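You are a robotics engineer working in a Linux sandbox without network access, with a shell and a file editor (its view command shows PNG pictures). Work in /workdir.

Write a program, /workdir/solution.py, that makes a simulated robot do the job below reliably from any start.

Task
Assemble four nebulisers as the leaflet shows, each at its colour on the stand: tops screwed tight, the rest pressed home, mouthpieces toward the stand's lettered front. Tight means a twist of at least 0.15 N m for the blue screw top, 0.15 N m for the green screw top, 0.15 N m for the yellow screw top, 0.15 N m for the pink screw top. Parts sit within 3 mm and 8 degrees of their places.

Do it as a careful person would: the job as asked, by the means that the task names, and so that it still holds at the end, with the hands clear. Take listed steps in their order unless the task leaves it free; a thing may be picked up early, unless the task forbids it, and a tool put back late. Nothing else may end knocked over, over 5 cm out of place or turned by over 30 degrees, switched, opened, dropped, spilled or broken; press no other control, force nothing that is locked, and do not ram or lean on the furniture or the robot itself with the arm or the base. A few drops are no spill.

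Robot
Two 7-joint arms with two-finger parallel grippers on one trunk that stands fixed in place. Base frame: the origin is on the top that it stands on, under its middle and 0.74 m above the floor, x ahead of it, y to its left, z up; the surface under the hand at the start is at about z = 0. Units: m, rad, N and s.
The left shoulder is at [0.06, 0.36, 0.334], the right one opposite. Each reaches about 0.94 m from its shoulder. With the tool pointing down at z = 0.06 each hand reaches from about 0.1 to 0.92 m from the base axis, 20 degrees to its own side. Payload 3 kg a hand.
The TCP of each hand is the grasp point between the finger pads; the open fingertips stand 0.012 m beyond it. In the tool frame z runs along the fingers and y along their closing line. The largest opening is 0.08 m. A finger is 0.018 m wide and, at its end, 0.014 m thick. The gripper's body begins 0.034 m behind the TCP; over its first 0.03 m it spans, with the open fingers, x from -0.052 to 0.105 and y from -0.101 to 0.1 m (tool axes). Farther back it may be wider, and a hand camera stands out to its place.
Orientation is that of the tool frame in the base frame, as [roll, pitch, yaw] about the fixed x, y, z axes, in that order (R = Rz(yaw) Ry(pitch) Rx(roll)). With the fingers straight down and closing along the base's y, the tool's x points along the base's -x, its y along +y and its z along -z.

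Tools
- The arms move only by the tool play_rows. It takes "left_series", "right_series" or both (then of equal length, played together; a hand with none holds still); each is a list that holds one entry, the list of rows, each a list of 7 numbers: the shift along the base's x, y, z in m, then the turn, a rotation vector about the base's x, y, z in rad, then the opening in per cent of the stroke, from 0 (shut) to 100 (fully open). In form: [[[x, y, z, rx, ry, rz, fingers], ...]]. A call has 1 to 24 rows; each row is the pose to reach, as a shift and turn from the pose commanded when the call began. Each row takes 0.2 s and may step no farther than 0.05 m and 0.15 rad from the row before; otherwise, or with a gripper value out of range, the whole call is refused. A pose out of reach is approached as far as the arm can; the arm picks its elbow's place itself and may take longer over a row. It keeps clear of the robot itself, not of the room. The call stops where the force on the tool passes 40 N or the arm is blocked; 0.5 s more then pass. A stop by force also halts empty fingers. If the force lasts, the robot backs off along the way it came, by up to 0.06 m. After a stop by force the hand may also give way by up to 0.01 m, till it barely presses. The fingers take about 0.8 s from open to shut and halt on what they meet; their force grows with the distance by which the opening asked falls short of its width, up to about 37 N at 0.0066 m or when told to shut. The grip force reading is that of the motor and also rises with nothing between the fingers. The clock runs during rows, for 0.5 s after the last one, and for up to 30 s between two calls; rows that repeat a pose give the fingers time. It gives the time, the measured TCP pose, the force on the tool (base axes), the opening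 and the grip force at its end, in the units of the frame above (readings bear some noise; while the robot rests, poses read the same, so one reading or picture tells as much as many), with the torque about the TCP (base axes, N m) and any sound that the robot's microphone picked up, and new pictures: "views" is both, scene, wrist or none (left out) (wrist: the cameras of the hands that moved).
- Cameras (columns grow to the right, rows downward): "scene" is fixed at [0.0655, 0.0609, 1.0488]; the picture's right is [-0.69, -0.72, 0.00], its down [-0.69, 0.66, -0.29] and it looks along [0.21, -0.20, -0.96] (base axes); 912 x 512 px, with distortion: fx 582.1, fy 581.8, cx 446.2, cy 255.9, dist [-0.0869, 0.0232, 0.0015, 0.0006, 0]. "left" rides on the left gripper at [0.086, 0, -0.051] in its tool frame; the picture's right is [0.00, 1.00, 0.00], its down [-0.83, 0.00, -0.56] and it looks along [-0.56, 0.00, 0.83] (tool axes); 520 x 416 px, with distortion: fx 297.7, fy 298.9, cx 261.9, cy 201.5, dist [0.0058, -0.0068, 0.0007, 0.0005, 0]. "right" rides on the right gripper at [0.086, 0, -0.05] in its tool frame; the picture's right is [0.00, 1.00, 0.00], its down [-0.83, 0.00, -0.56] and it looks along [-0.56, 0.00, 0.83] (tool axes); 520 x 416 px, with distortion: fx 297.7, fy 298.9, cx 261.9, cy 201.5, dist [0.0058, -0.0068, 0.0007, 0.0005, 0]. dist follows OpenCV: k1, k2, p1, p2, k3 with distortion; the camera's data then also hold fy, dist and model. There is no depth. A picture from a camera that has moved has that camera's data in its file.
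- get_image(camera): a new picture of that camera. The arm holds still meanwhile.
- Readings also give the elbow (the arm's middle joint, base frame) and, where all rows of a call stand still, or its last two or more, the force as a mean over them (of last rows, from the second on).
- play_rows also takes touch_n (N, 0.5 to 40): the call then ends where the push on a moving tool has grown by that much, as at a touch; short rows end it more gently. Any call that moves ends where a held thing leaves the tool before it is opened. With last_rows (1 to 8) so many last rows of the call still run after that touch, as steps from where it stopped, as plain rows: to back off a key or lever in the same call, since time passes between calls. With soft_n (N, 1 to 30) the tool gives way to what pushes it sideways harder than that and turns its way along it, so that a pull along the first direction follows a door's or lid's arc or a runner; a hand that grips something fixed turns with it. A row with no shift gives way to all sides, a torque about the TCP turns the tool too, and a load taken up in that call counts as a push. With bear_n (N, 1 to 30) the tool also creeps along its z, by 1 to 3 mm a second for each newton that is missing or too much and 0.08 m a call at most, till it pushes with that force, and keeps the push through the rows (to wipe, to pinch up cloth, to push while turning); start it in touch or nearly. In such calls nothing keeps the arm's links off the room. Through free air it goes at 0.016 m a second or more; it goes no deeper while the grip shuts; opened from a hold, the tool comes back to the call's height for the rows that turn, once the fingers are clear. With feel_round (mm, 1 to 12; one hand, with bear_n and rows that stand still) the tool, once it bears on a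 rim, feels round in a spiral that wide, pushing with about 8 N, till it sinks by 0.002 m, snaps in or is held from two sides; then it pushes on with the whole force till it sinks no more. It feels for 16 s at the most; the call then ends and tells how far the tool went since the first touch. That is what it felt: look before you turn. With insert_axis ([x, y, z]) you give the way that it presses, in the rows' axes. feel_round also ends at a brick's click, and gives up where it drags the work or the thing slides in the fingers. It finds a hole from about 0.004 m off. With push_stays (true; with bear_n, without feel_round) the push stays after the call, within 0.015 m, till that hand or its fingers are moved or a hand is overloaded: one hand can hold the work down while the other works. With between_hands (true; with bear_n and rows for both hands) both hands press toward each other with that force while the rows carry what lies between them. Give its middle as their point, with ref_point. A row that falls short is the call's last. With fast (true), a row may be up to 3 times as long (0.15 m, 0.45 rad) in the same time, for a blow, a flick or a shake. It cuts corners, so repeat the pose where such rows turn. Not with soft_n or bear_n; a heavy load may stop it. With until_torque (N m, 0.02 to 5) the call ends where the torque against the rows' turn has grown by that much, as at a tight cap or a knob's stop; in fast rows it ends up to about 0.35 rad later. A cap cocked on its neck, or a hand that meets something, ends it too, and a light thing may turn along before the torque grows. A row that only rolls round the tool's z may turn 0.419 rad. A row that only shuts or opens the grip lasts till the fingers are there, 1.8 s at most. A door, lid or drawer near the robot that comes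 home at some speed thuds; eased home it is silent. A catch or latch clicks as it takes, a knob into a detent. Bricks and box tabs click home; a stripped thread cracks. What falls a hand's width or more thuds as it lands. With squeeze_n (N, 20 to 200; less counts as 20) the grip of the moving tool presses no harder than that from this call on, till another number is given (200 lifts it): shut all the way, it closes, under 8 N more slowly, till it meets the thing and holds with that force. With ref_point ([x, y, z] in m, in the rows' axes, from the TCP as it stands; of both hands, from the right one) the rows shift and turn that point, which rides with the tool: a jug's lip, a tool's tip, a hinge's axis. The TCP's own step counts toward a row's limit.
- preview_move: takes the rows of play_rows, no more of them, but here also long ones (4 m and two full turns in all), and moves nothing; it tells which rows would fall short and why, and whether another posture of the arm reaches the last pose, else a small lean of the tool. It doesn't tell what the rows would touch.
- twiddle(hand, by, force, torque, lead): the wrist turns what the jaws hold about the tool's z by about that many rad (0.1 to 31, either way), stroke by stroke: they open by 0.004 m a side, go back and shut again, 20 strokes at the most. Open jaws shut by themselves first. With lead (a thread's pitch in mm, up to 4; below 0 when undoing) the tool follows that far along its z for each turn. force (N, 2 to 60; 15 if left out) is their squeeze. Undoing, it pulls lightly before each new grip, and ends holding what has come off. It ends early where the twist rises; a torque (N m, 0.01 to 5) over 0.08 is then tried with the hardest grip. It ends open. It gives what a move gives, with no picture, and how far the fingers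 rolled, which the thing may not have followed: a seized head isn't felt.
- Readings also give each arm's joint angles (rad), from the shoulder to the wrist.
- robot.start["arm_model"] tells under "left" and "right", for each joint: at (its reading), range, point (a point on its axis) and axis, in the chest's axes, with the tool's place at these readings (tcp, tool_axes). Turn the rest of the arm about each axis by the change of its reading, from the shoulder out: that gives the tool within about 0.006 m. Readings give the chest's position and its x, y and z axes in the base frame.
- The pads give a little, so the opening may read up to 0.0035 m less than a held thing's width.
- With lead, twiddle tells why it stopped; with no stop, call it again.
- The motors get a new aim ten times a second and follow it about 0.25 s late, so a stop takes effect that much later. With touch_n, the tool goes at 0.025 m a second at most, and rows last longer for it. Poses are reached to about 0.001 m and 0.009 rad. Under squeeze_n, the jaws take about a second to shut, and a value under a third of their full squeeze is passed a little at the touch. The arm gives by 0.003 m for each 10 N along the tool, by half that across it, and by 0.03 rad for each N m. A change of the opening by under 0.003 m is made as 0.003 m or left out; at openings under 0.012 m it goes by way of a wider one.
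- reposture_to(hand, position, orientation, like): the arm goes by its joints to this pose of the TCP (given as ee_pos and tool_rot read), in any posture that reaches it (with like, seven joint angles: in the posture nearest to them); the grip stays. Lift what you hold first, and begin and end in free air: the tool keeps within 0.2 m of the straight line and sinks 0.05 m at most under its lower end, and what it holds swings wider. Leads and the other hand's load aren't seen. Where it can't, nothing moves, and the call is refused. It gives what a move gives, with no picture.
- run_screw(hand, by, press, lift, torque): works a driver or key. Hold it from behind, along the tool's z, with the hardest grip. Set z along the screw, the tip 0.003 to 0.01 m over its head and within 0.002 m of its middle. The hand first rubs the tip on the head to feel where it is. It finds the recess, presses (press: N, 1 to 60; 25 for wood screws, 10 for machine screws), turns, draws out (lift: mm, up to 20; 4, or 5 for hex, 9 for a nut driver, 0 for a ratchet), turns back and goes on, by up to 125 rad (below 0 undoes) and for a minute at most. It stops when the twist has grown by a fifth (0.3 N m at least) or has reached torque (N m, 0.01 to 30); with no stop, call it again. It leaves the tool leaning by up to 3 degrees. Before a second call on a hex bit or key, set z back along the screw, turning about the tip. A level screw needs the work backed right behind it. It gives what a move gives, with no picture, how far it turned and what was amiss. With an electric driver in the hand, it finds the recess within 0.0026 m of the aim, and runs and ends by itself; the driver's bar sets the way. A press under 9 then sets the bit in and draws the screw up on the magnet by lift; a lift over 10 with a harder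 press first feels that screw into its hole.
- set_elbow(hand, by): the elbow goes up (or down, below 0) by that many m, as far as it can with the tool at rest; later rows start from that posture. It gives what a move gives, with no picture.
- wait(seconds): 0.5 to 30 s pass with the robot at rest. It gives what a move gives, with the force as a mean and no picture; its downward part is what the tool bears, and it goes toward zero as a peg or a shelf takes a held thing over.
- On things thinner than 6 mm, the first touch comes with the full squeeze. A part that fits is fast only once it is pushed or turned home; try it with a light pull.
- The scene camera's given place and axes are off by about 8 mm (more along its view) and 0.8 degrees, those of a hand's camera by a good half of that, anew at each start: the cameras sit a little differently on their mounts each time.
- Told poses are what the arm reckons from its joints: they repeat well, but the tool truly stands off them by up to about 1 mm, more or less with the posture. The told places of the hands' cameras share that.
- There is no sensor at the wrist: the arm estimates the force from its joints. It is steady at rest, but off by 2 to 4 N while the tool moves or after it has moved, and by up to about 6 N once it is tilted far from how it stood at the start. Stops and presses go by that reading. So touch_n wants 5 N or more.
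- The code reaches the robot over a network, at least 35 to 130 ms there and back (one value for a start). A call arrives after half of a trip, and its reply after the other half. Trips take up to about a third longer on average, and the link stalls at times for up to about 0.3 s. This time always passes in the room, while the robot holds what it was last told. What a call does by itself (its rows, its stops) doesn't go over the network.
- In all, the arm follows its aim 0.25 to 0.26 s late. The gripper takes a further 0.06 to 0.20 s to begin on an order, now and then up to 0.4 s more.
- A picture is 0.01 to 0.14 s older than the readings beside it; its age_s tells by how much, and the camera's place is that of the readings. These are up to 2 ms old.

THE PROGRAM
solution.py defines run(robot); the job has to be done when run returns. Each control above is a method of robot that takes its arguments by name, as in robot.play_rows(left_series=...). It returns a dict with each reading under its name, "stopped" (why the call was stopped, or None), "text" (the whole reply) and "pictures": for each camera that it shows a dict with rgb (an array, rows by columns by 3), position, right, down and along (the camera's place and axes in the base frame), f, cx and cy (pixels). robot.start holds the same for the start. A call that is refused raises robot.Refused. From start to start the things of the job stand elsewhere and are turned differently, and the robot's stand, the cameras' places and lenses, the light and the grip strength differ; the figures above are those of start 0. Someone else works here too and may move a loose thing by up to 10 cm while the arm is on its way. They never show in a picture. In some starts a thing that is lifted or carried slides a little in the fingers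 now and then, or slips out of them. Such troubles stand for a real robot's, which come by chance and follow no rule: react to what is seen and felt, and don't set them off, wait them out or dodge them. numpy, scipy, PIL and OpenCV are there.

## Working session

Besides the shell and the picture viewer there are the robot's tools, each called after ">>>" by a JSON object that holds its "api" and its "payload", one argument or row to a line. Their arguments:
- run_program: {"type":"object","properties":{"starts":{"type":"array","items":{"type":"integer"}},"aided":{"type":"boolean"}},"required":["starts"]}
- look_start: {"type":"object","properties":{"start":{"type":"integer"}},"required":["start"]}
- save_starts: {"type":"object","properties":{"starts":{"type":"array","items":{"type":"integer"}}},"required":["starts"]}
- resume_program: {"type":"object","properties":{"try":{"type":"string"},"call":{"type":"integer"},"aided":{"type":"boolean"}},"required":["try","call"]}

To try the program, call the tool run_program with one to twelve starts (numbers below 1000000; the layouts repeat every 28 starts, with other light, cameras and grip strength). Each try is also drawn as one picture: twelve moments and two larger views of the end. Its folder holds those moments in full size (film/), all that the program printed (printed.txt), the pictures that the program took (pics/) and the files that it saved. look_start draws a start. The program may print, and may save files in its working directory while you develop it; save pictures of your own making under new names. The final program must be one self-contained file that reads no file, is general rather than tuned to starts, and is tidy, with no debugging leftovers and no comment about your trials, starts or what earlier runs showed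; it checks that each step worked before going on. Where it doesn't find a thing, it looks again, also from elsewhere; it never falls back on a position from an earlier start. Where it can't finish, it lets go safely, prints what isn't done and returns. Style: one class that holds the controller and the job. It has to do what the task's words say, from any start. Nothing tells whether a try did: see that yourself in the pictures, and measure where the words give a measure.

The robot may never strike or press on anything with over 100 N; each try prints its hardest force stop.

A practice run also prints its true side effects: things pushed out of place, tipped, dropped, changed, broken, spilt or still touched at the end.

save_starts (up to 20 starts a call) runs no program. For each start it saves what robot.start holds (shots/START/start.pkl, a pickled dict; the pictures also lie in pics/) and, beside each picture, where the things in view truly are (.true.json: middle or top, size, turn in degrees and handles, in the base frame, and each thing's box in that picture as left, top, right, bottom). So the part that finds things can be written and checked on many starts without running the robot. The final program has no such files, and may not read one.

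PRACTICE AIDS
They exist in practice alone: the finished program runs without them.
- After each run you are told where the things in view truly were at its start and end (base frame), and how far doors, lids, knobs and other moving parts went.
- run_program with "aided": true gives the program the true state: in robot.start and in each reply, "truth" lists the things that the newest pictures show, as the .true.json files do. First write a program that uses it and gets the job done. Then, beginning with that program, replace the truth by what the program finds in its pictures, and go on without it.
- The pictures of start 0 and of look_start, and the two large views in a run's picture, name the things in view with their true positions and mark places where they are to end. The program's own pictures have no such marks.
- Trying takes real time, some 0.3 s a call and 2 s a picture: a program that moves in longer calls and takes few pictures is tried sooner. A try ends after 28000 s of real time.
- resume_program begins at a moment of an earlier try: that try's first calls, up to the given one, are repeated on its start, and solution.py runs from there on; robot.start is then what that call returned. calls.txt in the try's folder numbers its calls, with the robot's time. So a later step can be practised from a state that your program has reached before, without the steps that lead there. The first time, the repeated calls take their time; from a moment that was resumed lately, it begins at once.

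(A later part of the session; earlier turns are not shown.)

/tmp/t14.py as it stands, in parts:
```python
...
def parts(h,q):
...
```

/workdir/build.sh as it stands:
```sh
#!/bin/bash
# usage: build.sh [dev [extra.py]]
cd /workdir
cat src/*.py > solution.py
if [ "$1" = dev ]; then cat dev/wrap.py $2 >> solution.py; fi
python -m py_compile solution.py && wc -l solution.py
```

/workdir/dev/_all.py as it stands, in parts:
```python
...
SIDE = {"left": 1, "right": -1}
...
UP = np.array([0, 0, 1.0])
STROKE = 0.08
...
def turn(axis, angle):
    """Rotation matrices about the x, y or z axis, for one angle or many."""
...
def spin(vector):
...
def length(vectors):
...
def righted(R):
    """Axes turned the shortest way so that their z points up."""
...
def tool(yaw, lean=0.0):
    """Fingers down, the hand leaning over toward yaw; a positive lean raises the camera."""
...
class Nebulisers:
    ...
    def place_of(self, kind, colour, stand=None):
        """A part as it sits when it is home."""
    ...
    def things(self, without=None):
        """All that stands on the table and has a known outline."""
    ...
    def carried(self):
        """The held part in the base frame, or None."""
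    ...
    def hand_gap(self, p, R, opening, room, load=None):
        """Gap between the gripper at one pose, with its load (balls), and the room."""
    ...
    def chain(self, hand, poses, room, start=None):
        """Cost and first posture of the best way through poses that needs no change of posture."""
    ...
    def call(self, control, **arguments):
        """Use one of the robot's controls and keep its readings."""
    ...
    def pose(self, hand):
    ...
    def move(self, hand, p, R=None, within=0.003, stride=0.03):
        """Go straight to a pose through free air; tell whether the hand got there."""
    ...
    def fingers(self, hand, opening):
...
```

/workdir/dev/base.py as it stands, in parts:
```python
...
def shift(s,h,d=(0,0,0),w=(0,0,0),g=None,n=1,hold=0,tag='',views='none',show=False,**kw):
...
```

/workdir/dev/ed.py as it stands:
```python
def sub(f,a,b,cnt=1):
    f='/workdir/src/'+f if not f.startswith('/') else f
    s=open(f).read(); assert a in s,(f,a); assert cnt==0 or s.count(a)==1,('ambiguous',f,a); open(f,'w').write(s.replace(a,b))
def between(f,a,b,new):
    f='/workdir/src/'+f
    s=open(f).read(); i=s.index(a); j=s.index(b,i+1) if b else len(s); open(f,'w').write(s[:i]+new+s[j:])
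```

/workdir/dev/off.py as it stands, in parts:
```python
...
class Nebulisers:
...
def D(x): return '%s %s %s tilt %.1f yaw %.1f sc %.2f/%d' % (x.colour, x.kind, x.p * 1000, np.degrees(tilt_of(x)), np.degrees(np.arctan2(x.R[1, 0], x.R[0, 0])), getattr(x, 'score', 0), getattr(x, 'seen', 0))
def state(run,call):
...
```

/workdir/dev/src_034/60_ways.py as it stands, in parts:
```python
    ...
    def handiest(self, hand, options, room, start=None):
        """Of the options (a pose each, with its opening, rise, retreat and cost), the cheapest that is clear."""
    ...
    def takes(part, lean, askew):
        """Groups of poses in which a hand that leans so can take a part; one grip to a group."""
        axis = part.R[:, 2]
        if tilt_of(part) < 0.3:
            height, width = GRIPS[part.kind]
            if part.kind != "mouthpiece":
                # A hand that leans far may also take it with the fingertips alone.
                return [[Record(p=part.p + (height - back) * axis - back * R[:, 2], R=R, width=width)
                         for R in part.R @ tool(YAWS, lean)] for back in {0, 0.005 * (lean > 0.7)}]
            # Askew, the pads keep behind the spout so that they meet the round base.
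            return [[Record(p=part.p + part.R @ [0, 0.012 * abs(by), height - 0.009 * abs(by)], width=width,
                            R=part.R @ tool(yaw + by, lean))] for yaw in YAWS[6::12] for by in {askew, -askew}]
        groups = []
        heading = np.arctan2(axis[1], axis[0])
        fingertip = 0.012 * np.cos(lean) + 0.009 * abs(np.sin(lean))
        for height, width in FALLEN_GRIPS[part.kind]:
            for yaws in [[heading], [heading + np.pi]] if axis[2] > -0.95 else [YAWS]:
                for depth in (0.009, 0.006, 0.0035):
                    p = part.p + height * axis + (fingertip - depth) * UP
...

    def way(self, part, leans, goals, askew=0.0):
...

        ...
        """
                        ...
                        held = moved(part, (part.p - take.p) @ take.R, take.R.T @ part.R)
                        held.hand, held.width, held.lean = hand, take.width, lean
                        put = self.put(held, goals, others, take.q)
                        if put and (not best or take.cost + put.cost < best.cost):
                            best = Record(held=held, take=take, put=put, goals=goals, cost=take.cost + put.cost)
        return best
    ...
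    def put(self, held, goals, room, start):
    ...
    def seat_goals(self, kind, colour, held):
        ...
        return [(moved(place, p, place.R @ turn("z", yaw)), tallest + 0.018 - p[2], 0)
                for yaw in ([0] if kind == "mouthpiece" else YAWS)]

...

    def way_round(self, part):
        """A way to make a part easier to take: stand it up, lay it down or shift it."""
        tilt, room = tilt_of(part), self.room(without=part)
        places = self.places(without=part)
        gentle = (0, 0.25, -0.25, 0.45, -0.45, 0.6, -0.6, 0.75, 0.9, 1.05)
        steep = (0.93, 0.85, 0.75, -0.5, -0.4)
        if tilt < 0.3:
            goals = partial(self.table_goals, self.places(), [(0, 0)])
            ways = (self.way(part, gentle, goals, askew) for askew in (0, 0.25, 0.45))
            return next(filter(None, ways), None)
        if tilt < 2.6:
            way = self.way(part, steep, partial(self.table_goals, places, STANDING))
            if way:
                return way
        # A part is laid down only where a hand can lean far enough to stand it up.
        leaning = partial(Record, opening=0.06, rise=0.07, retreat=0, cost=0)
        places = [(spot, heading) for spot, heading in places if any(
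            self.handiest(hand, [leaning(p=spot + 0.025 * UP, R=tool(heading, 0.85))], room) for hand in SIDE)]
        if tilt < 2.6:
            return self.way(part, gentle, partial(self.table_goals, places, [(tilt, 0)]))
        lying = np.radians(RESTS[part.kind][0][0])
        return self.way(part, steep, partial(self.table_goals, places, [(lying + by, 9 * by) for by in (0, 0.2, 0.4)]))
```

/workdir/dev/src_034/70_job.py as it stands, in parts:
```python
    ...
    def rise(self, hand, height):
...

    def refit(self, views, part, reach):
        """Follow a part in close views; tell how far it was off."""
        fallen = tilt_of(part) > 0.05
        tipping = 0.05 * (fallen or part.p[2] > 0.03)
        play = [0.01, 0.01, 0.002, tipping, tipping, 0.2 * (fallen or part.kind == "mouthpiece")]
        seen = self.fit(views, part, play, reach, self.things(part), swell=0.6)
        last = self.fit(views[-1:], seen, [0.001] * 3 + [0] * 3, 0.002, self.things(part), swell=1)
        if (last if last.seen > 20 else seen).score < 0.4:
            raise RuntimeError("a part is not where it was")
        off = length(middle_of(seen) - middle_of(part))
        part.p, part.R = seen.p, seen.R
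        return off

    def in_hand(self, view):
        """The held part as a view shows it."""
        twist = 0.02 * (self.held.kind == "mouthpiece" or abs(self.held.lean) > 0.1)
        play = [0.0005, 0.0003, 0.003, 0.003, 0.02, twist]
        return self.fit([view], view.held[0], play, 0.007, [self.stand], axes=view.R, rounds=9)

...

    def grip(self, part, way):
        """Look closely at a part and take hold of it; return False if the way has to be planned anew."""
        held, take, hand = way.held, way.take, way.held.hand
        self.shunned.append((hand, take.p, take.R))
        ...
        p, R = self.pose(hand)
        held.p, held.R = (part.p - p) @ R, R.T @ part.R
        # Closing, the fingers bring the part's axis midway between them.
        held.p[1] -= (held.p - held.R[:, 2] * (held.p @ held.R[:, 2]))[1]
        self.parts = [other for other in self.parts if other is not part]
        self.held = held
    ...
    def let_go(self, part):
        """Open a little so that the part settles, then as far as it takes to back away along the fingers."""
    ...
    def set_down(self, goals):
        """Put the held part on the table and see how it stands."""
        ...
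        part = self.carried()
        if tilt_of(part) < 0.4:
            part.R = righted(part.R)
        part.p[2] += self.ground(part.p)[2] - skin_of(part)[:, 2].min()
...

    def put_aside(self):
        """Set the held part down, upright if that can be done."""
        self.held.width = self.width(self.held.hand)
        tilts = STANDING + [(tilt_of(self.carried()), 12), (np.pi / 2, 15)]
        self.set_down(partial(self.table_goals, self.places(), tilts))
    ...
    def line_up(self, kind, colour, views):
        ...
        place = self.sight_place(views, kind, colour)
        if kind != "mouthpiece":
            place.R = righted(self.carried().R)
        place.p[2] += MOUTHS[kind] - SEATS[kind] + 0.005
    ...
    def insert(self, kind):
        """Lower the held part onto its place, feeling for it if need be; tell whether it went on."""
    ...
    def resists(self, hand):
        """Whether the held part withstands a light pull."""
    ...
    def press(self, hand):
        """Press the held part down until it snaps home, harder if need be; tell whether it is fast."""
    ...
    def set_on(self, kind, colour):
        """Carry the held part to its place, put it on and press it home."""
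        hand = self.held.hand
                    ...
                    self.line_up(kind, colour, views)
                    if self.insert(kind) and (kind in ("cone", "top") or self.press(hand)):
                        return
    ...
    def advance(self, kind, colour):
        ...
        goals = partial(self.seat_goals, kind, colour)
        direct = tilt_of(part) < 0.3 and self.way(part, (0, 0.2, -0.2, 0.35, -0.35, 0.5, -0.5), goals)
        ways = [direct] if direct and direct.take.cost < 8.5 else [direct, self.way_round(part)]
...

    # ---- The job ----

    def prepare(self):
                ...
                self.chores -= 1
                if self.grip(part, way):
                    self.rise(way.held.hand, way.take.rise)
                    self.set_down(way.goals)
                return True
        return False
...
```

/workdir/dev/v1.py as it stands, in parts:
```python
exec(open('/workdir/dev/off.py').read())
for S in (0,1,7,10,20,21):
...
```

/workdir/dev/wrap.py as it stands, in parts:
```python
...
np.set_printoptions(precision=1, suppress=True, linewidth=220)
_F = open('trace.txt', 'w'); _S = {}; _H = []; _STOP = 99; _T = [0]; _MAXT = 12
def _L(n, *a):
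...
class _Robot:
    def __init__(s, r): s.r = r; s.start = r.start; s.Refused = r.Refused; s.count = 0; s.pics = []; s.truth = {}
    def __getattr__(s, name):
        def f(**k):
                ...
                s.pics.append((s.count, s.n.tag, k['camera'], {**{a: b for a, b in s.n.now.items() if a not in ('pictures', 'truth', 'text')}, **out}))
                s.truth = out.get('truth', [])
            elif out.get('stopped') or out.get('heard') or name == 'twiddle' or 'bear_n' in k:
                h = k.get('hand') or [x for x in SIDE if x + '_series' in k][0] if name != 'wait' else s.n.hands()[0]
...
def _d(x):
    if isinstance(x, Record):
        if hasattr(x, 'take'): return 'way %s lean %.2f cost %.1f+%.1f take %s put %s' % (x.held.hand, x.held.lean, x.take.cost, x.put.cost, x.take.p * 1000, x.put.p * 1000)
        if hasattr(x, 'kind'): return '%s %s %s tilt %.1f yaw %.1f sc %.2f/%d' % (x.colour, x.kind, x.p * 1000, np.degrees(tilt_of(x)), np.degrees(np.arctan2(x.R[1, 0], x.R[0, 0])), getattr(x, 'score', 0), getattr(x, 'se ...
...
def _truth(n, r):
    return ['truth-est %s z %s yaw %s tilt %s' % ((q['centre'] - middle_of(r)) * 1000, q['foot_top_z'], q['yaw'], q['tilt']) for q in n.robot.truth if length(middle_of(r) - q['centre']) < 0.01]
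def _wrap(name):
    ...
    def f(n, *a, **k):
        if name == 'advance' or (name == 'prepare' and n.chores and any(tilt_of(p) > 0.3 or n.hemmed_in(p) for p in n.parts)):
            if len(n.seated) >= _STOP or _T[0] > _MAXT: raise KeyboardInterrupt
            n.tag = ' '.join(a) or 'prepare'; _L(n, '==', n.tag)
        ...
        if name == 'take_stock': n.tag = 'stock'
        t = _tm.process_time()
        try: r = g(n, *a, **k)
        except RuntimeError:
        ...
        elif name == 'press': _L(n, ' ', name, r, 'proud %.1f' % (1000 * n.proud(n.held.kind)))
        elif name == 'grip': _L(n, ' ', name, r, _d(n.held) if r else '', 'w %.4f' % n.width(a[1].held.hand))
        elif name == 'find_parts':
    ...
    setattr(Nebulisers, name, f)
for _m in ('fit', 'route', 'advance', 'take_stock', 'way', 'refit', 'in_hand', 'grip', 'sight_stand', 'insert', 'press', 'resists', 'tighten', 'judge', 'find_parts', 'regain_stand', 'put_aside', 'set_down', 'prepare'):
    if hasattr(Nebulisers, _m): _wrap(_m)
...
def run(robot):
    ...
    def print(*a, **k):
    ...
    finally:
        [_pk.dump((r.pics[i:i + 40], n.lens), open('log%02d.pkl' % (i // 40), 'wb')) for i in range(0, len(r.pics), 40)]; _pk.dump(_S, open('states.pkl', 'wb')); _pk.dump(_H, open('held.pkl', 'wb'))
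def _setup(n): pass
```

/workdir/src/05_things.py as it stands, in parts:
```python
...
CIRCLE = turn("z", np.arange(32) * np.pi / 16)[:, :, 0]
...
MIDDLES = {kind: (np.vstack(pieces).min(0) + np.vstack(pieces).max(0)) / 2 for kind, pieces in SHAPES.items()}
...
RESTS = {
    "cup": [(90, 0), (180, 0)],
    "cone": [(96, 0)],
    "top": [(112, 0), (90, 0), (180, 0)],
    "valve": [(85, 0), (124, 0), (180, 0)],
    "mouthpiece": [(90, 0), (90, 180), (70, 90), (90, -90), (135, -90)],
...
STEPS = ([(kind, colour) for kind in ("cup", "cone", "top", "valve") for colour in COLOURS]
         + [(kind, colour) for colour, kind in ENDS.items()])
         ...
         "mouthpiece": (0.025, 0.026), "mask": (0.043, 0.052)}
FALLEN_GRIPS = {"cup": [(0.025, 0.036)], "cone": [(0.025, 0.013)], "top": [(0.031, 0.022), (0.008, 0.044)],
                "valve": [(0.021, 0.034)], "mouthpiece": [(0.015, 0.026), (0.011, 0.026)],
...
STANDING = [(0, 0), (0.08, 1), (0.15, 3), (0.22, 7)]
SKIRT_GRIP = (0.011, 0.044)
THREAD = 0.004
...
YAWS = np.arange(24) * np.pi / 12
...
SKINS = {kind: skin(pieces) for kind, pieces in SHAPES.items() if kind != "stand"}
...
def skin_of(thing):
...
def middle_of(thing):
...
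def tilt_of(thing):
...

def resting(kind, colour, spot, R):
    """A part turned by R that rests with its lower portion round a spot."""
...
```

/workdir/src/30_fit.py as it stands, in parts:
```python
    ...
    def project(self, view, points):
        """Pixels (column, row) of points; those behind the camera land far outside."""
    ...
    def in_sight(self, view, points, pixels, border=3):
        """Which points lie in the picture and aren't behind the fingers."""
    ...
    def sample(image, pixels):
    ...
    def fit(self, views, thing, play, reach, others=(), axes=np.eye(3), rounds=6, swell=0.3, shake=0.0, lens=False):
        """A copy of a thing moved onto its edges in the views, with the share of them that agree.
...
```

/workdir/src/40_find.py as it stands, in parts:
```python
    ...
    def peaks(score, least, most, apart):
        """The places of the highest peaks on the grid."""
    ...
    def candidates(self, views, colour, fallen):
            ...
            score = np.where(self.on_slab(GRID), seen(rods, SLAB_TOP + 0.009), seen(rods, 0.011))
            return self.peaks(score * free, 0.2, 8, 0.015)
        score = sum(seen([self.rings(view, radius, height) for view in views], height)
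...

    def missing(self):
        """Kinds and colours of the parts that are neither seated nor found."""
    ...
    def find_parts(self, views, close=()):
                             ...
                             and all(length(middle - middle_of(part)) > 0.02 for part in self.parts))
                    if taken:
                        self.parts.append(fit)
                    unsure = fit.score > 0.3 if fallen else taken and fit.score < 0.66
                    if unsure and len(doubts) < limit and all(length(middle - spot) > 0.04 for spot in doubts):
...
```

```bash
cd /workdir && cat > /tmp/e1.py <<'E'
exec(open('/workdir/dev/ed.py').read())
sub('40_find.py','return self.peaks(score * free, 0.2, 8, 0.015)','return self.peaks(score * free, 0.5, 6, 0.015)')
between('05_things.py','FALLEN_GRIPS = {','SKIRT_GRIP','''FALLEN_GRIPS = {"cup": [(0.025, 0.036), (0.012, 0.036)], "cone": [(0.026, 0.013), (0.002, 0.021)],
                "top": [(0.031, 0.022), (0.008, 0.044)], "valve": [(0.021, 0.034)],
                "mouthpiece": [(0.015, 0.026), (0.011, 0.026)], "mask": [(0.041, 0.052), (0.009, 0.026)]}
# How far a part may be tilted when it is let go, and still fall back onto its foot.
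SETTLES = {"cup": 0.45, "cone": 0.36, "top": 0.72, "valve": 0.4, "mouthpiece": 0.22, "mask": 0.22}
# The leans of the hand that are tried for a standing part, to shift any part, and to turn one over.
STRAIGHT = (0, 0.2, -0.2, 0.35, -0.35, 0.5, -0.5)
GENTLE = (0, 0.25, -0.25, 0.45, -0.45, 0.6, -0.6, 0.75, 0.9, 1.05)
STEEP = (0.9, 0.75, 0.6, -0.6, -0.5, -0.4, -0.25)
''')
sub('05_things.py','''def resting(kind''','''def standing(kind):
    """The tilts at which a part may be stood on the table, each with its cost."""
    return [(share * SETTLES[kind], 6 * share ** 2) for share in (0, 0.4, 0.7, 1)]


def resting(kind''')
sub('40_find.py','''    def missing(self):''','''    def sort_ends(self, views, part):
        """Turn a cup round if its mouth, dark between a bright nozzle and rim, shows where its foot was thought."""
        axis, tall, evidence = part.R[:, 2], 2 * MIDDLES["cup"][2], 0
        rings = np.multiply.outer([0.0008, 0.007, 0.011, 0.016], CIRCLE @ part.R.T).reshape(-1, 3)
        for view, (end, side) in product(views, ((part.p, -1), (part.p + tall * axis, 1))):
            facing = side * axis @ (view.at - end) / length(view.at - end)
            pixels = self.project(view, end + rings)
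            if facing > 0.15 and self.in_sight(view, end + rings, pixels).all():
                nozzle, *inside, rim = np.log(self.sample(view.signals["white"], pixels) + 5).reshape(4, -1)
                evidence += side * facing * (nozzle.mean() + np.median(rim) - 2 * np.percentile(inside, 25) - 0.8)
        if part.kind == "cup" and evidence < -0.1:
            part.p, part.R = part.p + tall * axis, part.R @ turn("x", np.pi)

    def missing(self):''')
sub('40_find.py','''                    if taken:
                        self.parts.append(fit)''','''                    if taken:
                        self.sort_ends(every, fit)
                        self.parts.append(fit)''')
sub('60_ways.py','''                for depth in (0.009, 0.006, 0.0035):''','''                for depth in (0.009, 0.005, 0.002):''')
sub('60_ways.py','''                        held.hand, held.width, held.lean = hand, take.width, lean
''','''                        held.hand, held.width, held.lean, held.fallen = hand, take.width, lean, tilt_of(part) > 0.3
''')
sub('60_ways.py','''for yaw in ([0] if kind == "mouthpiece" else YAWS)]''','''for yaw in ([0] if kind == "mouthpiece" and not held.fallen else YAWS)]''')
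s=open('/workdir/src/60_ways.py').read()
s=s[:s.index('    def way_round')]+'''    def way_round(self, part):
        """A way to make a part easier to take: stand it up, lay it down or shift it."""
        tilt, room, places = tilt_of(part), self.room(without=part), self.places()
        if tilt < 0.3:
            goals = partial(self.table_goals, places, [(0, 0)])
            return next(filter(None, (self.way(part, GENTLE, goals, askew) for askew in (0, 0.25, 0.45))), None)
        up = tilt < 2.6 and self.way(part, STEEP, partial(self.table_goals, self.places(part), standing(part.kind)))
        if up and up.cost < 14:
            return up
        # A part is laid down only where a hand can lean far enough to stand it up.
        leaning = partial(Record, opening=0.06, rise=0.07, retreat=0, cost=0)
        places = [(spot, heading) for spot, heading in places if any(
            self.handiest(hand, [leaning(p=spot + 0.025 * UP, R=tool(heading, 0.85))], room) for hand in SIDE)]
        lying = np.radians(RESTS[part.kind][0][0])
        tilts = [(lying + by, 9 * by) for by in (0, 0.2, 0.4, 0.7)] + [(tilt, 5)] * (tilt < 2.6)
        down = self.way(part, GENTLE if tilt < 2.6 else STEEP, partial(self.table_goals, places, tilts))
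        if down:
            down.cost += 12
        return min(filter(None, (up, down)), key=lambda way: way.cost, default=None)

    def best_way(self, part, goals):
        """The best way on with a part: to its goals, or round about, or else by moving a neighbour off."""
        if tilt_of(part) < 0.3:
            direct = self.way(part, STRAIGHT, goals)
            ways = [direct] if direct and direct.take.cost < 8.5 else [direct, self.way_round(part)]
            way = min(filter(None, ways), key=lambda way: way.take.cost - (way is direct), default=None)
        else:
            way = self.way_round(part)
            direct = None if way and way.cost < 14 else self.way(part, STEEP, goals)
            way = min(filter(None, (way, direct)), key=lambda way: way.cost + 4 * (way is direct), default=None)
        if way and way.take.cost < 20:
            return way
        near = [other for other in self.parts if 0 < length(middle_of(other) - middle_of(part)) < 0.11]
        near.sort(key=lambda other: length(middle_of(other) - middle_of(part)))
        return next(filter(None, map(self.way_round, near)), way)
'''
open('/workdir/src/60_ways.py','w').write(s)
sub('60_ways.py','best = Record(held=held, take=take, put=put, goals=goals, cost=take.cost + put.cost)',
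'''best = Record(part=part, held=held, take=take, put=put, goals=goals,
                                          cost=take.cost + put.cost)''')
between('70_job.py','    def refit(','    def in_hand','''    def refit(self, views, part, reach):
        """Follow a part in close views; tell how far its foot or its tip was off."""
        fallen, others = tilt_of(part) > 0.05, self.things(part)
        tipping = 0.05 * (fallen or part.p[2] > 0.03)
        play = [0.01, 0.01, 0.002, tipping, tipping, 0.2 * (fallen or part.kind == "mouthpiece")]
        seen = self.fit(views, part, play, reach, others, swell=0.6)
        if seen.score < 0.55:
            tipped = self.fit(views, part, [0.01, 0.01, 0.004, 0.2, 0.2, play[5]], 0.01, others, rounds=9, swell=0.6)
            seen = tipped if tipped.score > seen.score + 0.2 else seen
        last = self.fit(views[-1:], seen, [0.001] * 3 + [0] * 3, 0.002, others, swell=1)
        if (last if last.seen > 20 else seen).score < 0.4:
            raise RuntimeError("a part is not where it was")
        self.sort_ends(views, seen)
        off = max(length(seen.p - part.p + height * (seen.R - part.R)[:, 2]) for height in (0, 0.04))
        part.p, part.R = seen.p, seen.R
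        return off

''')
sub('70_job.py','''    def grip(self, part, way):
        """Look closely at a part and take hold of it; return False if the way has to be planned anew."""
        held, take, hand = way.held, way.take, way.held.hand''','''    def grip(self, way):
        """Look closely at a part and take hold of it; return False if the way has to be planned anew."""
        part, held, take, hand = way.part, way.held, way.take, way.held.hand''')
sub('70_job.py','''        held.p, held.R = (part.p - p) @ R, R.T @ part.R
        # Closing, the fingers bring the part's axis midway between them.
        held.p[1] -= (held.p - held.R[:, 2] * (held.p @ held.R[:, 2]))[1]
''','''        foot, axis = (part.p - p) @ R, part.R[:, 2] @ R
        # Closing, the fingers bring the part's axis into the plane midway between them.
        between = axis * [1, 0, 1] / length(axis * [1, 0, 1])
        held.p = (foot - axis * (foot @ axis)) * [1, 0, 1] + between * (foot @ axis)
        held.R = spin(np.cross(axis, between)) @ R.T @ part.R
''')
sub('70_job.py','''        if tilt_of(part) < 0.4:
            part.R = righted(part.R)''','''        if tilt_of(part) < SETTLES[part.kind] + 0.15:
            toward = righted(part.R)
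            rim = SKINS[part.kind][skin_of(part)[:, 2].argmin(), :3]
            part.p, part.R = part.p + (part.R - toward) @ rim, toward''')
sub('70_job.py','tilts = STANDING + [','tilts = standing(self.held.kind) + [')
sub('70_job.py','''        if kind != "mouthpiece":
            place.R = righted''','''        if kind != "mouthpiece" or self.held.fallen:
            place.R = righted''')
sub('70_job.py','''if self.insert(kind) and (kind in ("cone", "top") or self.press(hand)):''','''if self.insert(kind) and (kind in ("cone", "top") or self.held.fallen or self.press(hand)):''')
sub('70_job.py','''        """Carry the held part to its place, put it on and press it home."""''','''        """Carry the held part to its place and put it on; press it home unless it is held from the side."""''')
between('70_job.py','        direct = tilt_of(part) < 0.3 and','    # ---- The job ----','''        way = self.best_way(part, goals)
        if not way:
            raise RuntimeError("the part is out of reach")
        if way.goals is not goals:
            self.shift(way)
        elif self.grip(way):
            if not (placed and self.resists(way.held.hand)):
                self.rise(way.held.hand, way.take.rise)
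                self.set_on(kind, colour)
            if kind == "top" or way.held.fallen:
                self.let_go(self.carried())
            else:
                self.fast.add((kind, colour))
                self.let_go(self.place_of(kind, colour))

''')
sub('70_job.py','''                if self.grip(part, way):
                    self.rise(way.held.hand, way.take.rise)
                    self.set_down(way.goals)
''','''                self.shift(way)
''')
sub('70_job.py','''    def put_aside(self):''','''    def shift(self, way):
        """Take a part and set it down elsewhere on the table."""
        if self.grip(way):
            self.rise(way.held.hand, way.take.rise)
            self.set_down(way.goals)

    def put_aside(self):''')
E
python /tmp/e1.py && sed -i 's/n.width(a\[1\].held.hand)/n.width(a[0].held.hand)/' dev/wrap.py && ./build.sh && cat > /tmp/a.py <<'E'
exec(open('/workdir/dev/off.py').read())
def W(w): return w and '%s %s %s lean %.2f cost %.1f (%.1f+%.1f) take %s put %s putlean %.2f %s tilt after %.0f'%(w.part.colour,w.part.kind,w.held.hand,w.held.lean,w.cost,w.take.cost,w.put.cost,w.take.p*1000,w.put.p*1000,np.arccos(-w.put.R[2,2])*np.sign(w.put.R[2,0]),w.goals.func.__name__,np.degrees(np.arccos((w.put.R@w.held.R)[2,2])))
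for run,calls in (('034_start31',(231,338)),('034_start32',(520,1221,1300,1326)),('034_start43',(990,1680,1702)),('034_start48',(380,450,530)),('034_start30',(915,949))):
    for c in calls:
        n=state(run,c); n.shunned=[]
        kind,colour=STEPS[len(n.seated)]
        F=[p for p in n.parts if tilt_of(p)>0.3]
        if not F: print(run,c,'none'); continue
        p=F[0]
        if run=='034_start30' and c==949: p=n.parts[n.parts.index(p)]=resting('valve','yellow',np.array([.3,-.031,0]),turn('z',3.4)@turn('y',2.16))
        t=time.time(); w=n.best_way(p,partial(n.seat_goals,kind,colour))
        print(run,c,D(p),'\n    ',W(w),'%.0f s'%(time.time()-t))
E
python /tmp/a.py
```

```text
1687 solution.pyTraceback (most recent call last):
  File "/tmp/a.py", line 11, in <module>
    t=time.time(); w=n.best_way(p,partial(n.seat_goals,kind,colour))
                     ~~~~~~~~~~^^^^^^^^^^^^^^^^^^^^^^^^^^^^^^^^^^^^^
  File "/workdir/dev/_all.py", line 1302, in best_way
    way = self.way_round(part)
  File "/workdir/dev/_all.py", line 1289, in way_round
    tilts = [(lying + by, 9 * by) for by in (0, 0.2, 0.4, 0.7)] + [(tilt, 5)] * (tilt < 2.6)
                                                                  ~~~~~~~~~~~~^~~~~~~~~~~~~~
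TypeError: can't multiply sequence by non-int of type 'numpy.bool'
```

```bash
cd /workdir && sed -i 's/ + \[(tilt, 5)\] \* (tilt < 2.6)/ + ([(tilt, 5)] if tilt < 2.6 else [])/' src/60_ways.py && python /tmp/a.py
```

```text
034_start31 231 green cup [ 373.58 -432.58   20.97] tilt 89.5 yaw 130.3 sc 0.88/393 
     white cone right lean 0.00 cost 2.5 (1.9+0.6) take [ 354.66 -455.08   41.  ] put [186.  36.  38.] putlean 0.00 table_goals tilt after 0 2 s
034_start31 338 green cup [ 391.87 -395.69   21.13] tilt 90.3 yaw -13.1 sc 0.89/408 
     green cup right lean 0.45 cost 20.8 (7.9+0.9) take [ 386.38 -406.36   33.8 ] put [186.    44.21  30.72] putlean 0.45 table_goals tilt after 90 3 s
034_start32 520 none
034_start32 1221 green top [ 363.94 -292.96   29.43] tilt 113.8 yaw -70.5 sc 0.88/560 
     green top left lean -0.50 cost 8.4 (1.3+7.0) take [ 360.44 -286.54   39.05] put [341.76 533.99  24.22] putlean 0.77 table_goals tilt after 41 15 s
034_start32 1300 green top [145.51 -99.37  27.4 ] tilt 117.6 yaw 143.9 sc 0.88/560 
     green top left lean 0.90 cost 8.9 (1.3+7.6) take [ 151.69 -102.85   36.2 ] put [335.96 551.64  23.32] putlean -0.43 table_goals tilt after 41 8 s
034_start32 1326 green top [241.41 530.12  27.06] tilt 112.5 yaw -161.0 sc 0.88/560 
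     green top left lean -0.60 cost 6.2 (1.0+5.2) take [247.8  533.85  36.98] put [330.   552.74  18.94] putlean 0.86 table_goals tilt after 29 7 s
034_start43 990 green mouthpiece [ 263.35 -338.75   30.08] tilt 132.8 yaw -101.5 sc 0.94/482 
     green mouthpiece right lean 0.90 cost 4.6 (0.4+4.2) take [ 273.61 -342.76   25.4 ] put [251.31  21.14 115.81] putlean -1.42 seat_goals tilt after 0 38 s
034_start43 1680 green mouthpiece [ 391.98 -318.56   30.92] tilt 131.7 yaw 39.3 sc 0.94/482 
     green mouthpiece right lean 0.00 cost 13.4 (0.4+1.0) take [ 386.36 -308.87   30.95] put [ 317.55 -130.92   20.31] putlean 0.73 table_goals tilt after 90 10 s
034_start43 1702 green mouthpiece [ 367.37 -319.01   30.02] tilt 135.0 yaw -20.4 sc 0.94/482 
     green mouthpiece right lean 0.00 cost 16.7 (2.4+2.4) take [ 371.47 -312.39   29.25] put [ 302.09 -553.01   17.86] putlean 0.78 table_goals tilt after 90 25 s
034_start48 380 none
034_start48 450 white cone [ 462.48 -308.66   13.96] tilt 95.7 yaw -51.2 sc 0.52/389 
     green top right lean 0.00 cost 1.6 (0.5+1.1) take [ 429.61 -294.62   40.  ] put [258. 108.  37.] putlean 0.00 table_goals tilt after 0 2 s
034_start48 530 white cone [ 314.3  -523.73   13.98] tilt 95.7 yaw -102.8 sc 0.87/336 
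     white cone right lean 0.90 cost 9.7 (3.8+5.9) take [ 307.16 -498.86   23.92] put [251.65 108.    29.75] putlean -0.52 table_goals tilt after 14 14 s
034_start30 915 yellow valve [ 369.45 -189.52   42.35] tilt 177.5 yaw -174.6 sc 0.70/354 
     yellow valve left lean -0.60 cost 16.1 (0.9+3.2) take [ 369.73 -188.64   34.35] put [388.86 540.    19.09] putlean 0.82 table_goals tilt after 96 35 sTraceback (most recent call last):
  File "/tmp/a.py", line 10, in <module>
    if run=='034_start30' and c==949: p=n.parts[n.parts.index(p)]=resting('valve','yellow',np.array([.3,-.031,0]),turn('z',3.4)@turn('y',2.16))
                                                ~~~~~~~~~~~~~^^^
ValueError: namespace(kind='valve', colour='yellow', p=array([ 0.31, -0.03,  0.03]), R=array([[ 0.54,  0.26, -0.8 ],
       [ 0.14, -0.97, -0.21],
       [-0.83,  0.  , -0.56]])) is not in list
```

```bash
cd /workdir && cat > /tmp/e1.py <<'E'
exec(open('/workdir/dev/ed.py').read())
between('70_job.py','        if way.goals is not goals:\n            self.shift(way)','    # ---- The job ----','''        if not self.grip(way):
            return
        if not (placed and way.part is part and self.resists(way.held.hand)):
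            self.rise(way.held.hand, way.take.rise)
            if way.goals is not goals:
                self.set_down(way.goals)
                return
            self.set_on(kind, colour)
        if kind == "top" or way.held.fallen:
            self.let_go(self.carried())
        else:
            self.fast.add((kind, colour))
            self.let_go(self.place_of(kind, colour))

''')
sub('70_job.py','''                self.shift(way)
''','''                if self.grip(way):
                    self.rise(way.held.hand, way.take.rise)
                    self.set_down(way.goals)
''')
between('70_job.py','    def shift(self, way):','    def put_aside','')
s=open('/workdir/dev/wrap.py').read()
s=s.replace("if len(n.seated) >= _STOP or _T[0] > _MAXT: raise","_pk.dump(_S, open('states.pkl', 'wb'))\n            if len(n.seated) >= _STOP or _T[0] > _MAXT or _tm.time() > _END: raise")
s=s.replace("_MAXT = 12","_MAXT = 12; _END = _tm.time() + 5400")
s=s.replace("                s.truth = out.get('truth', [])","                s.truth = out.get('truth', [])\n                if len(s.pics) == 40: s.flush()")
s=s.replace("    def __getattr__(s, name):","    def flush(s): _pk.dump((s.pics, s.n.lens), open('log%02d.pkl' % s.chunk, 'wb')); s.pics = []; s.chunk += 1\n    def __getattr__(s, name):")
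s=s.replace("s.truth = {}","s.truth = {}; s.chunk = 0")
s=s.replace("[_pk.dump((r.pics[i:i + 40], n.lens), open('log%02d.pkl' % (i // 40), 'wb')) for i in range(0, len(r.pics), 40)];","r.flush();")
s=s.replace("return 'way %s lean %.2f cost %.1f+%.1f take %s put %s' % (x.held.hand, x.held.lean, x.take.cost, x.put.cost, x.take.p * 1000, x.put.p * 1000)","return 'way %s %s(%d) %s lean %.2f cost %.1f+%.1f take %s put %s lean %.2f tilt %.0f %s' % (x.part.colour, x.part.kind, np.degrees(tilt_of(x.part)), x.held.hand, x.held.lean, x.take.cost, x.put.cost, x.take.p * 1000, x.put.p * 1000, np.arccos(min(1, -x.put.R[2, 2])) * np.sign(x.put.R[2, 0]), np.degrees(np.arccos(np.clip((x.put.R @ x.held.R)[2, 2], -1, 1))), x.goals.func.__name__[:4])")
s=s.replace("'take_stock', 'way', 'refit'","'take_stock', 'best_way', 'refit'")
s=s.replace("        t = _tm.process_time()\n","        if name == 'grip' and n.tag == 'prepare': _L(n, '  ', _d(a[0]))\n        t = _tm.process_time()\n",1)
s=s.replace("if length(middle_of(r) - q['centre']) < 0.01]","if length(middle_of(r) - q['centre']) < 0.015]")
open('/workdir/dev/wrap.py','w').write(s)
s=open('/workdir/dev/off.py').read()
s=s.replace("L[0][1]","L[-1][1]")
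open('/workdir/dev/off.py','w').write(s)
E
python /tmp/e1.py && cat > dev/drops.py <<'E'
_MAXT = 30
_set_on = Nebulisers.set_on
def _setup(n):
    rng = n._rng = np.random.default_rng(int(abs(n.pose('left')[0].sum()) * 1e4) + int(np.asarray(n.robot.start['pictures']['left']['rgb']).sum()) % 1000)
    mode = rng.choice(['A', 'A', 'B', 'C'])
    if mode == 'A':
        n._plan = {s: 1 for s in STEPS[:8]}
        for i in rng.choice(4, 1): n._plan.pop(STEPS[i])
    else:
        order = ['blue', 'yellow', 'green', 'pink'] if mode == 'B' else ['pink', 'green', 'blue', 'yellow']
        STEPS.sort(key=lambda s: order.index(s[1]))
        n._plan = {s: 1 + (s[0] in ('mouthpiece', 'mask')) for s in STEPS if s[0] not in ('cup', 'cone')}
    _L(n, 'plan', mode)
def set_on(n, kind, colour):
    hand = n.held.hand; rng = n._rng
    if n._plan.get((kind, colour)) and not n.held.fallen:
        n._plan[kind, colour] -= 1
        p, R = n.pose(hand); room = n.room()
        for i in range(40):
            at, axes = p + np.append(rng.normal(0, 0.02, 2), rng.uniform(-0.02, 0.02)), R @ turn('y', rng.choice([-1, 1]) * rng.uniform(0.55, 1.0))
            if n.hand_gap(at, axes, 0.08, room) > 0.012 and np.isfinite(n.chain(hand, [(p, R), (at, axes)], room)[0]):
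                n.move(hand, at, axes); break
        _L(n, 'DROP', _d(n.carried()))
        held, n.held = n.held, None
        n.fingers(hand, STROKE); n.call('wait', seconds=1); n.fingers(hand, 0); n.held = held
        raise RuntimeError('a part slipped out of the fingers')
    return _set_on(n, kind, colour)
Nebulisers.set_on = set_on
E
./build.sh dev dev/drops.py
```

```text
1811 solution.py
```

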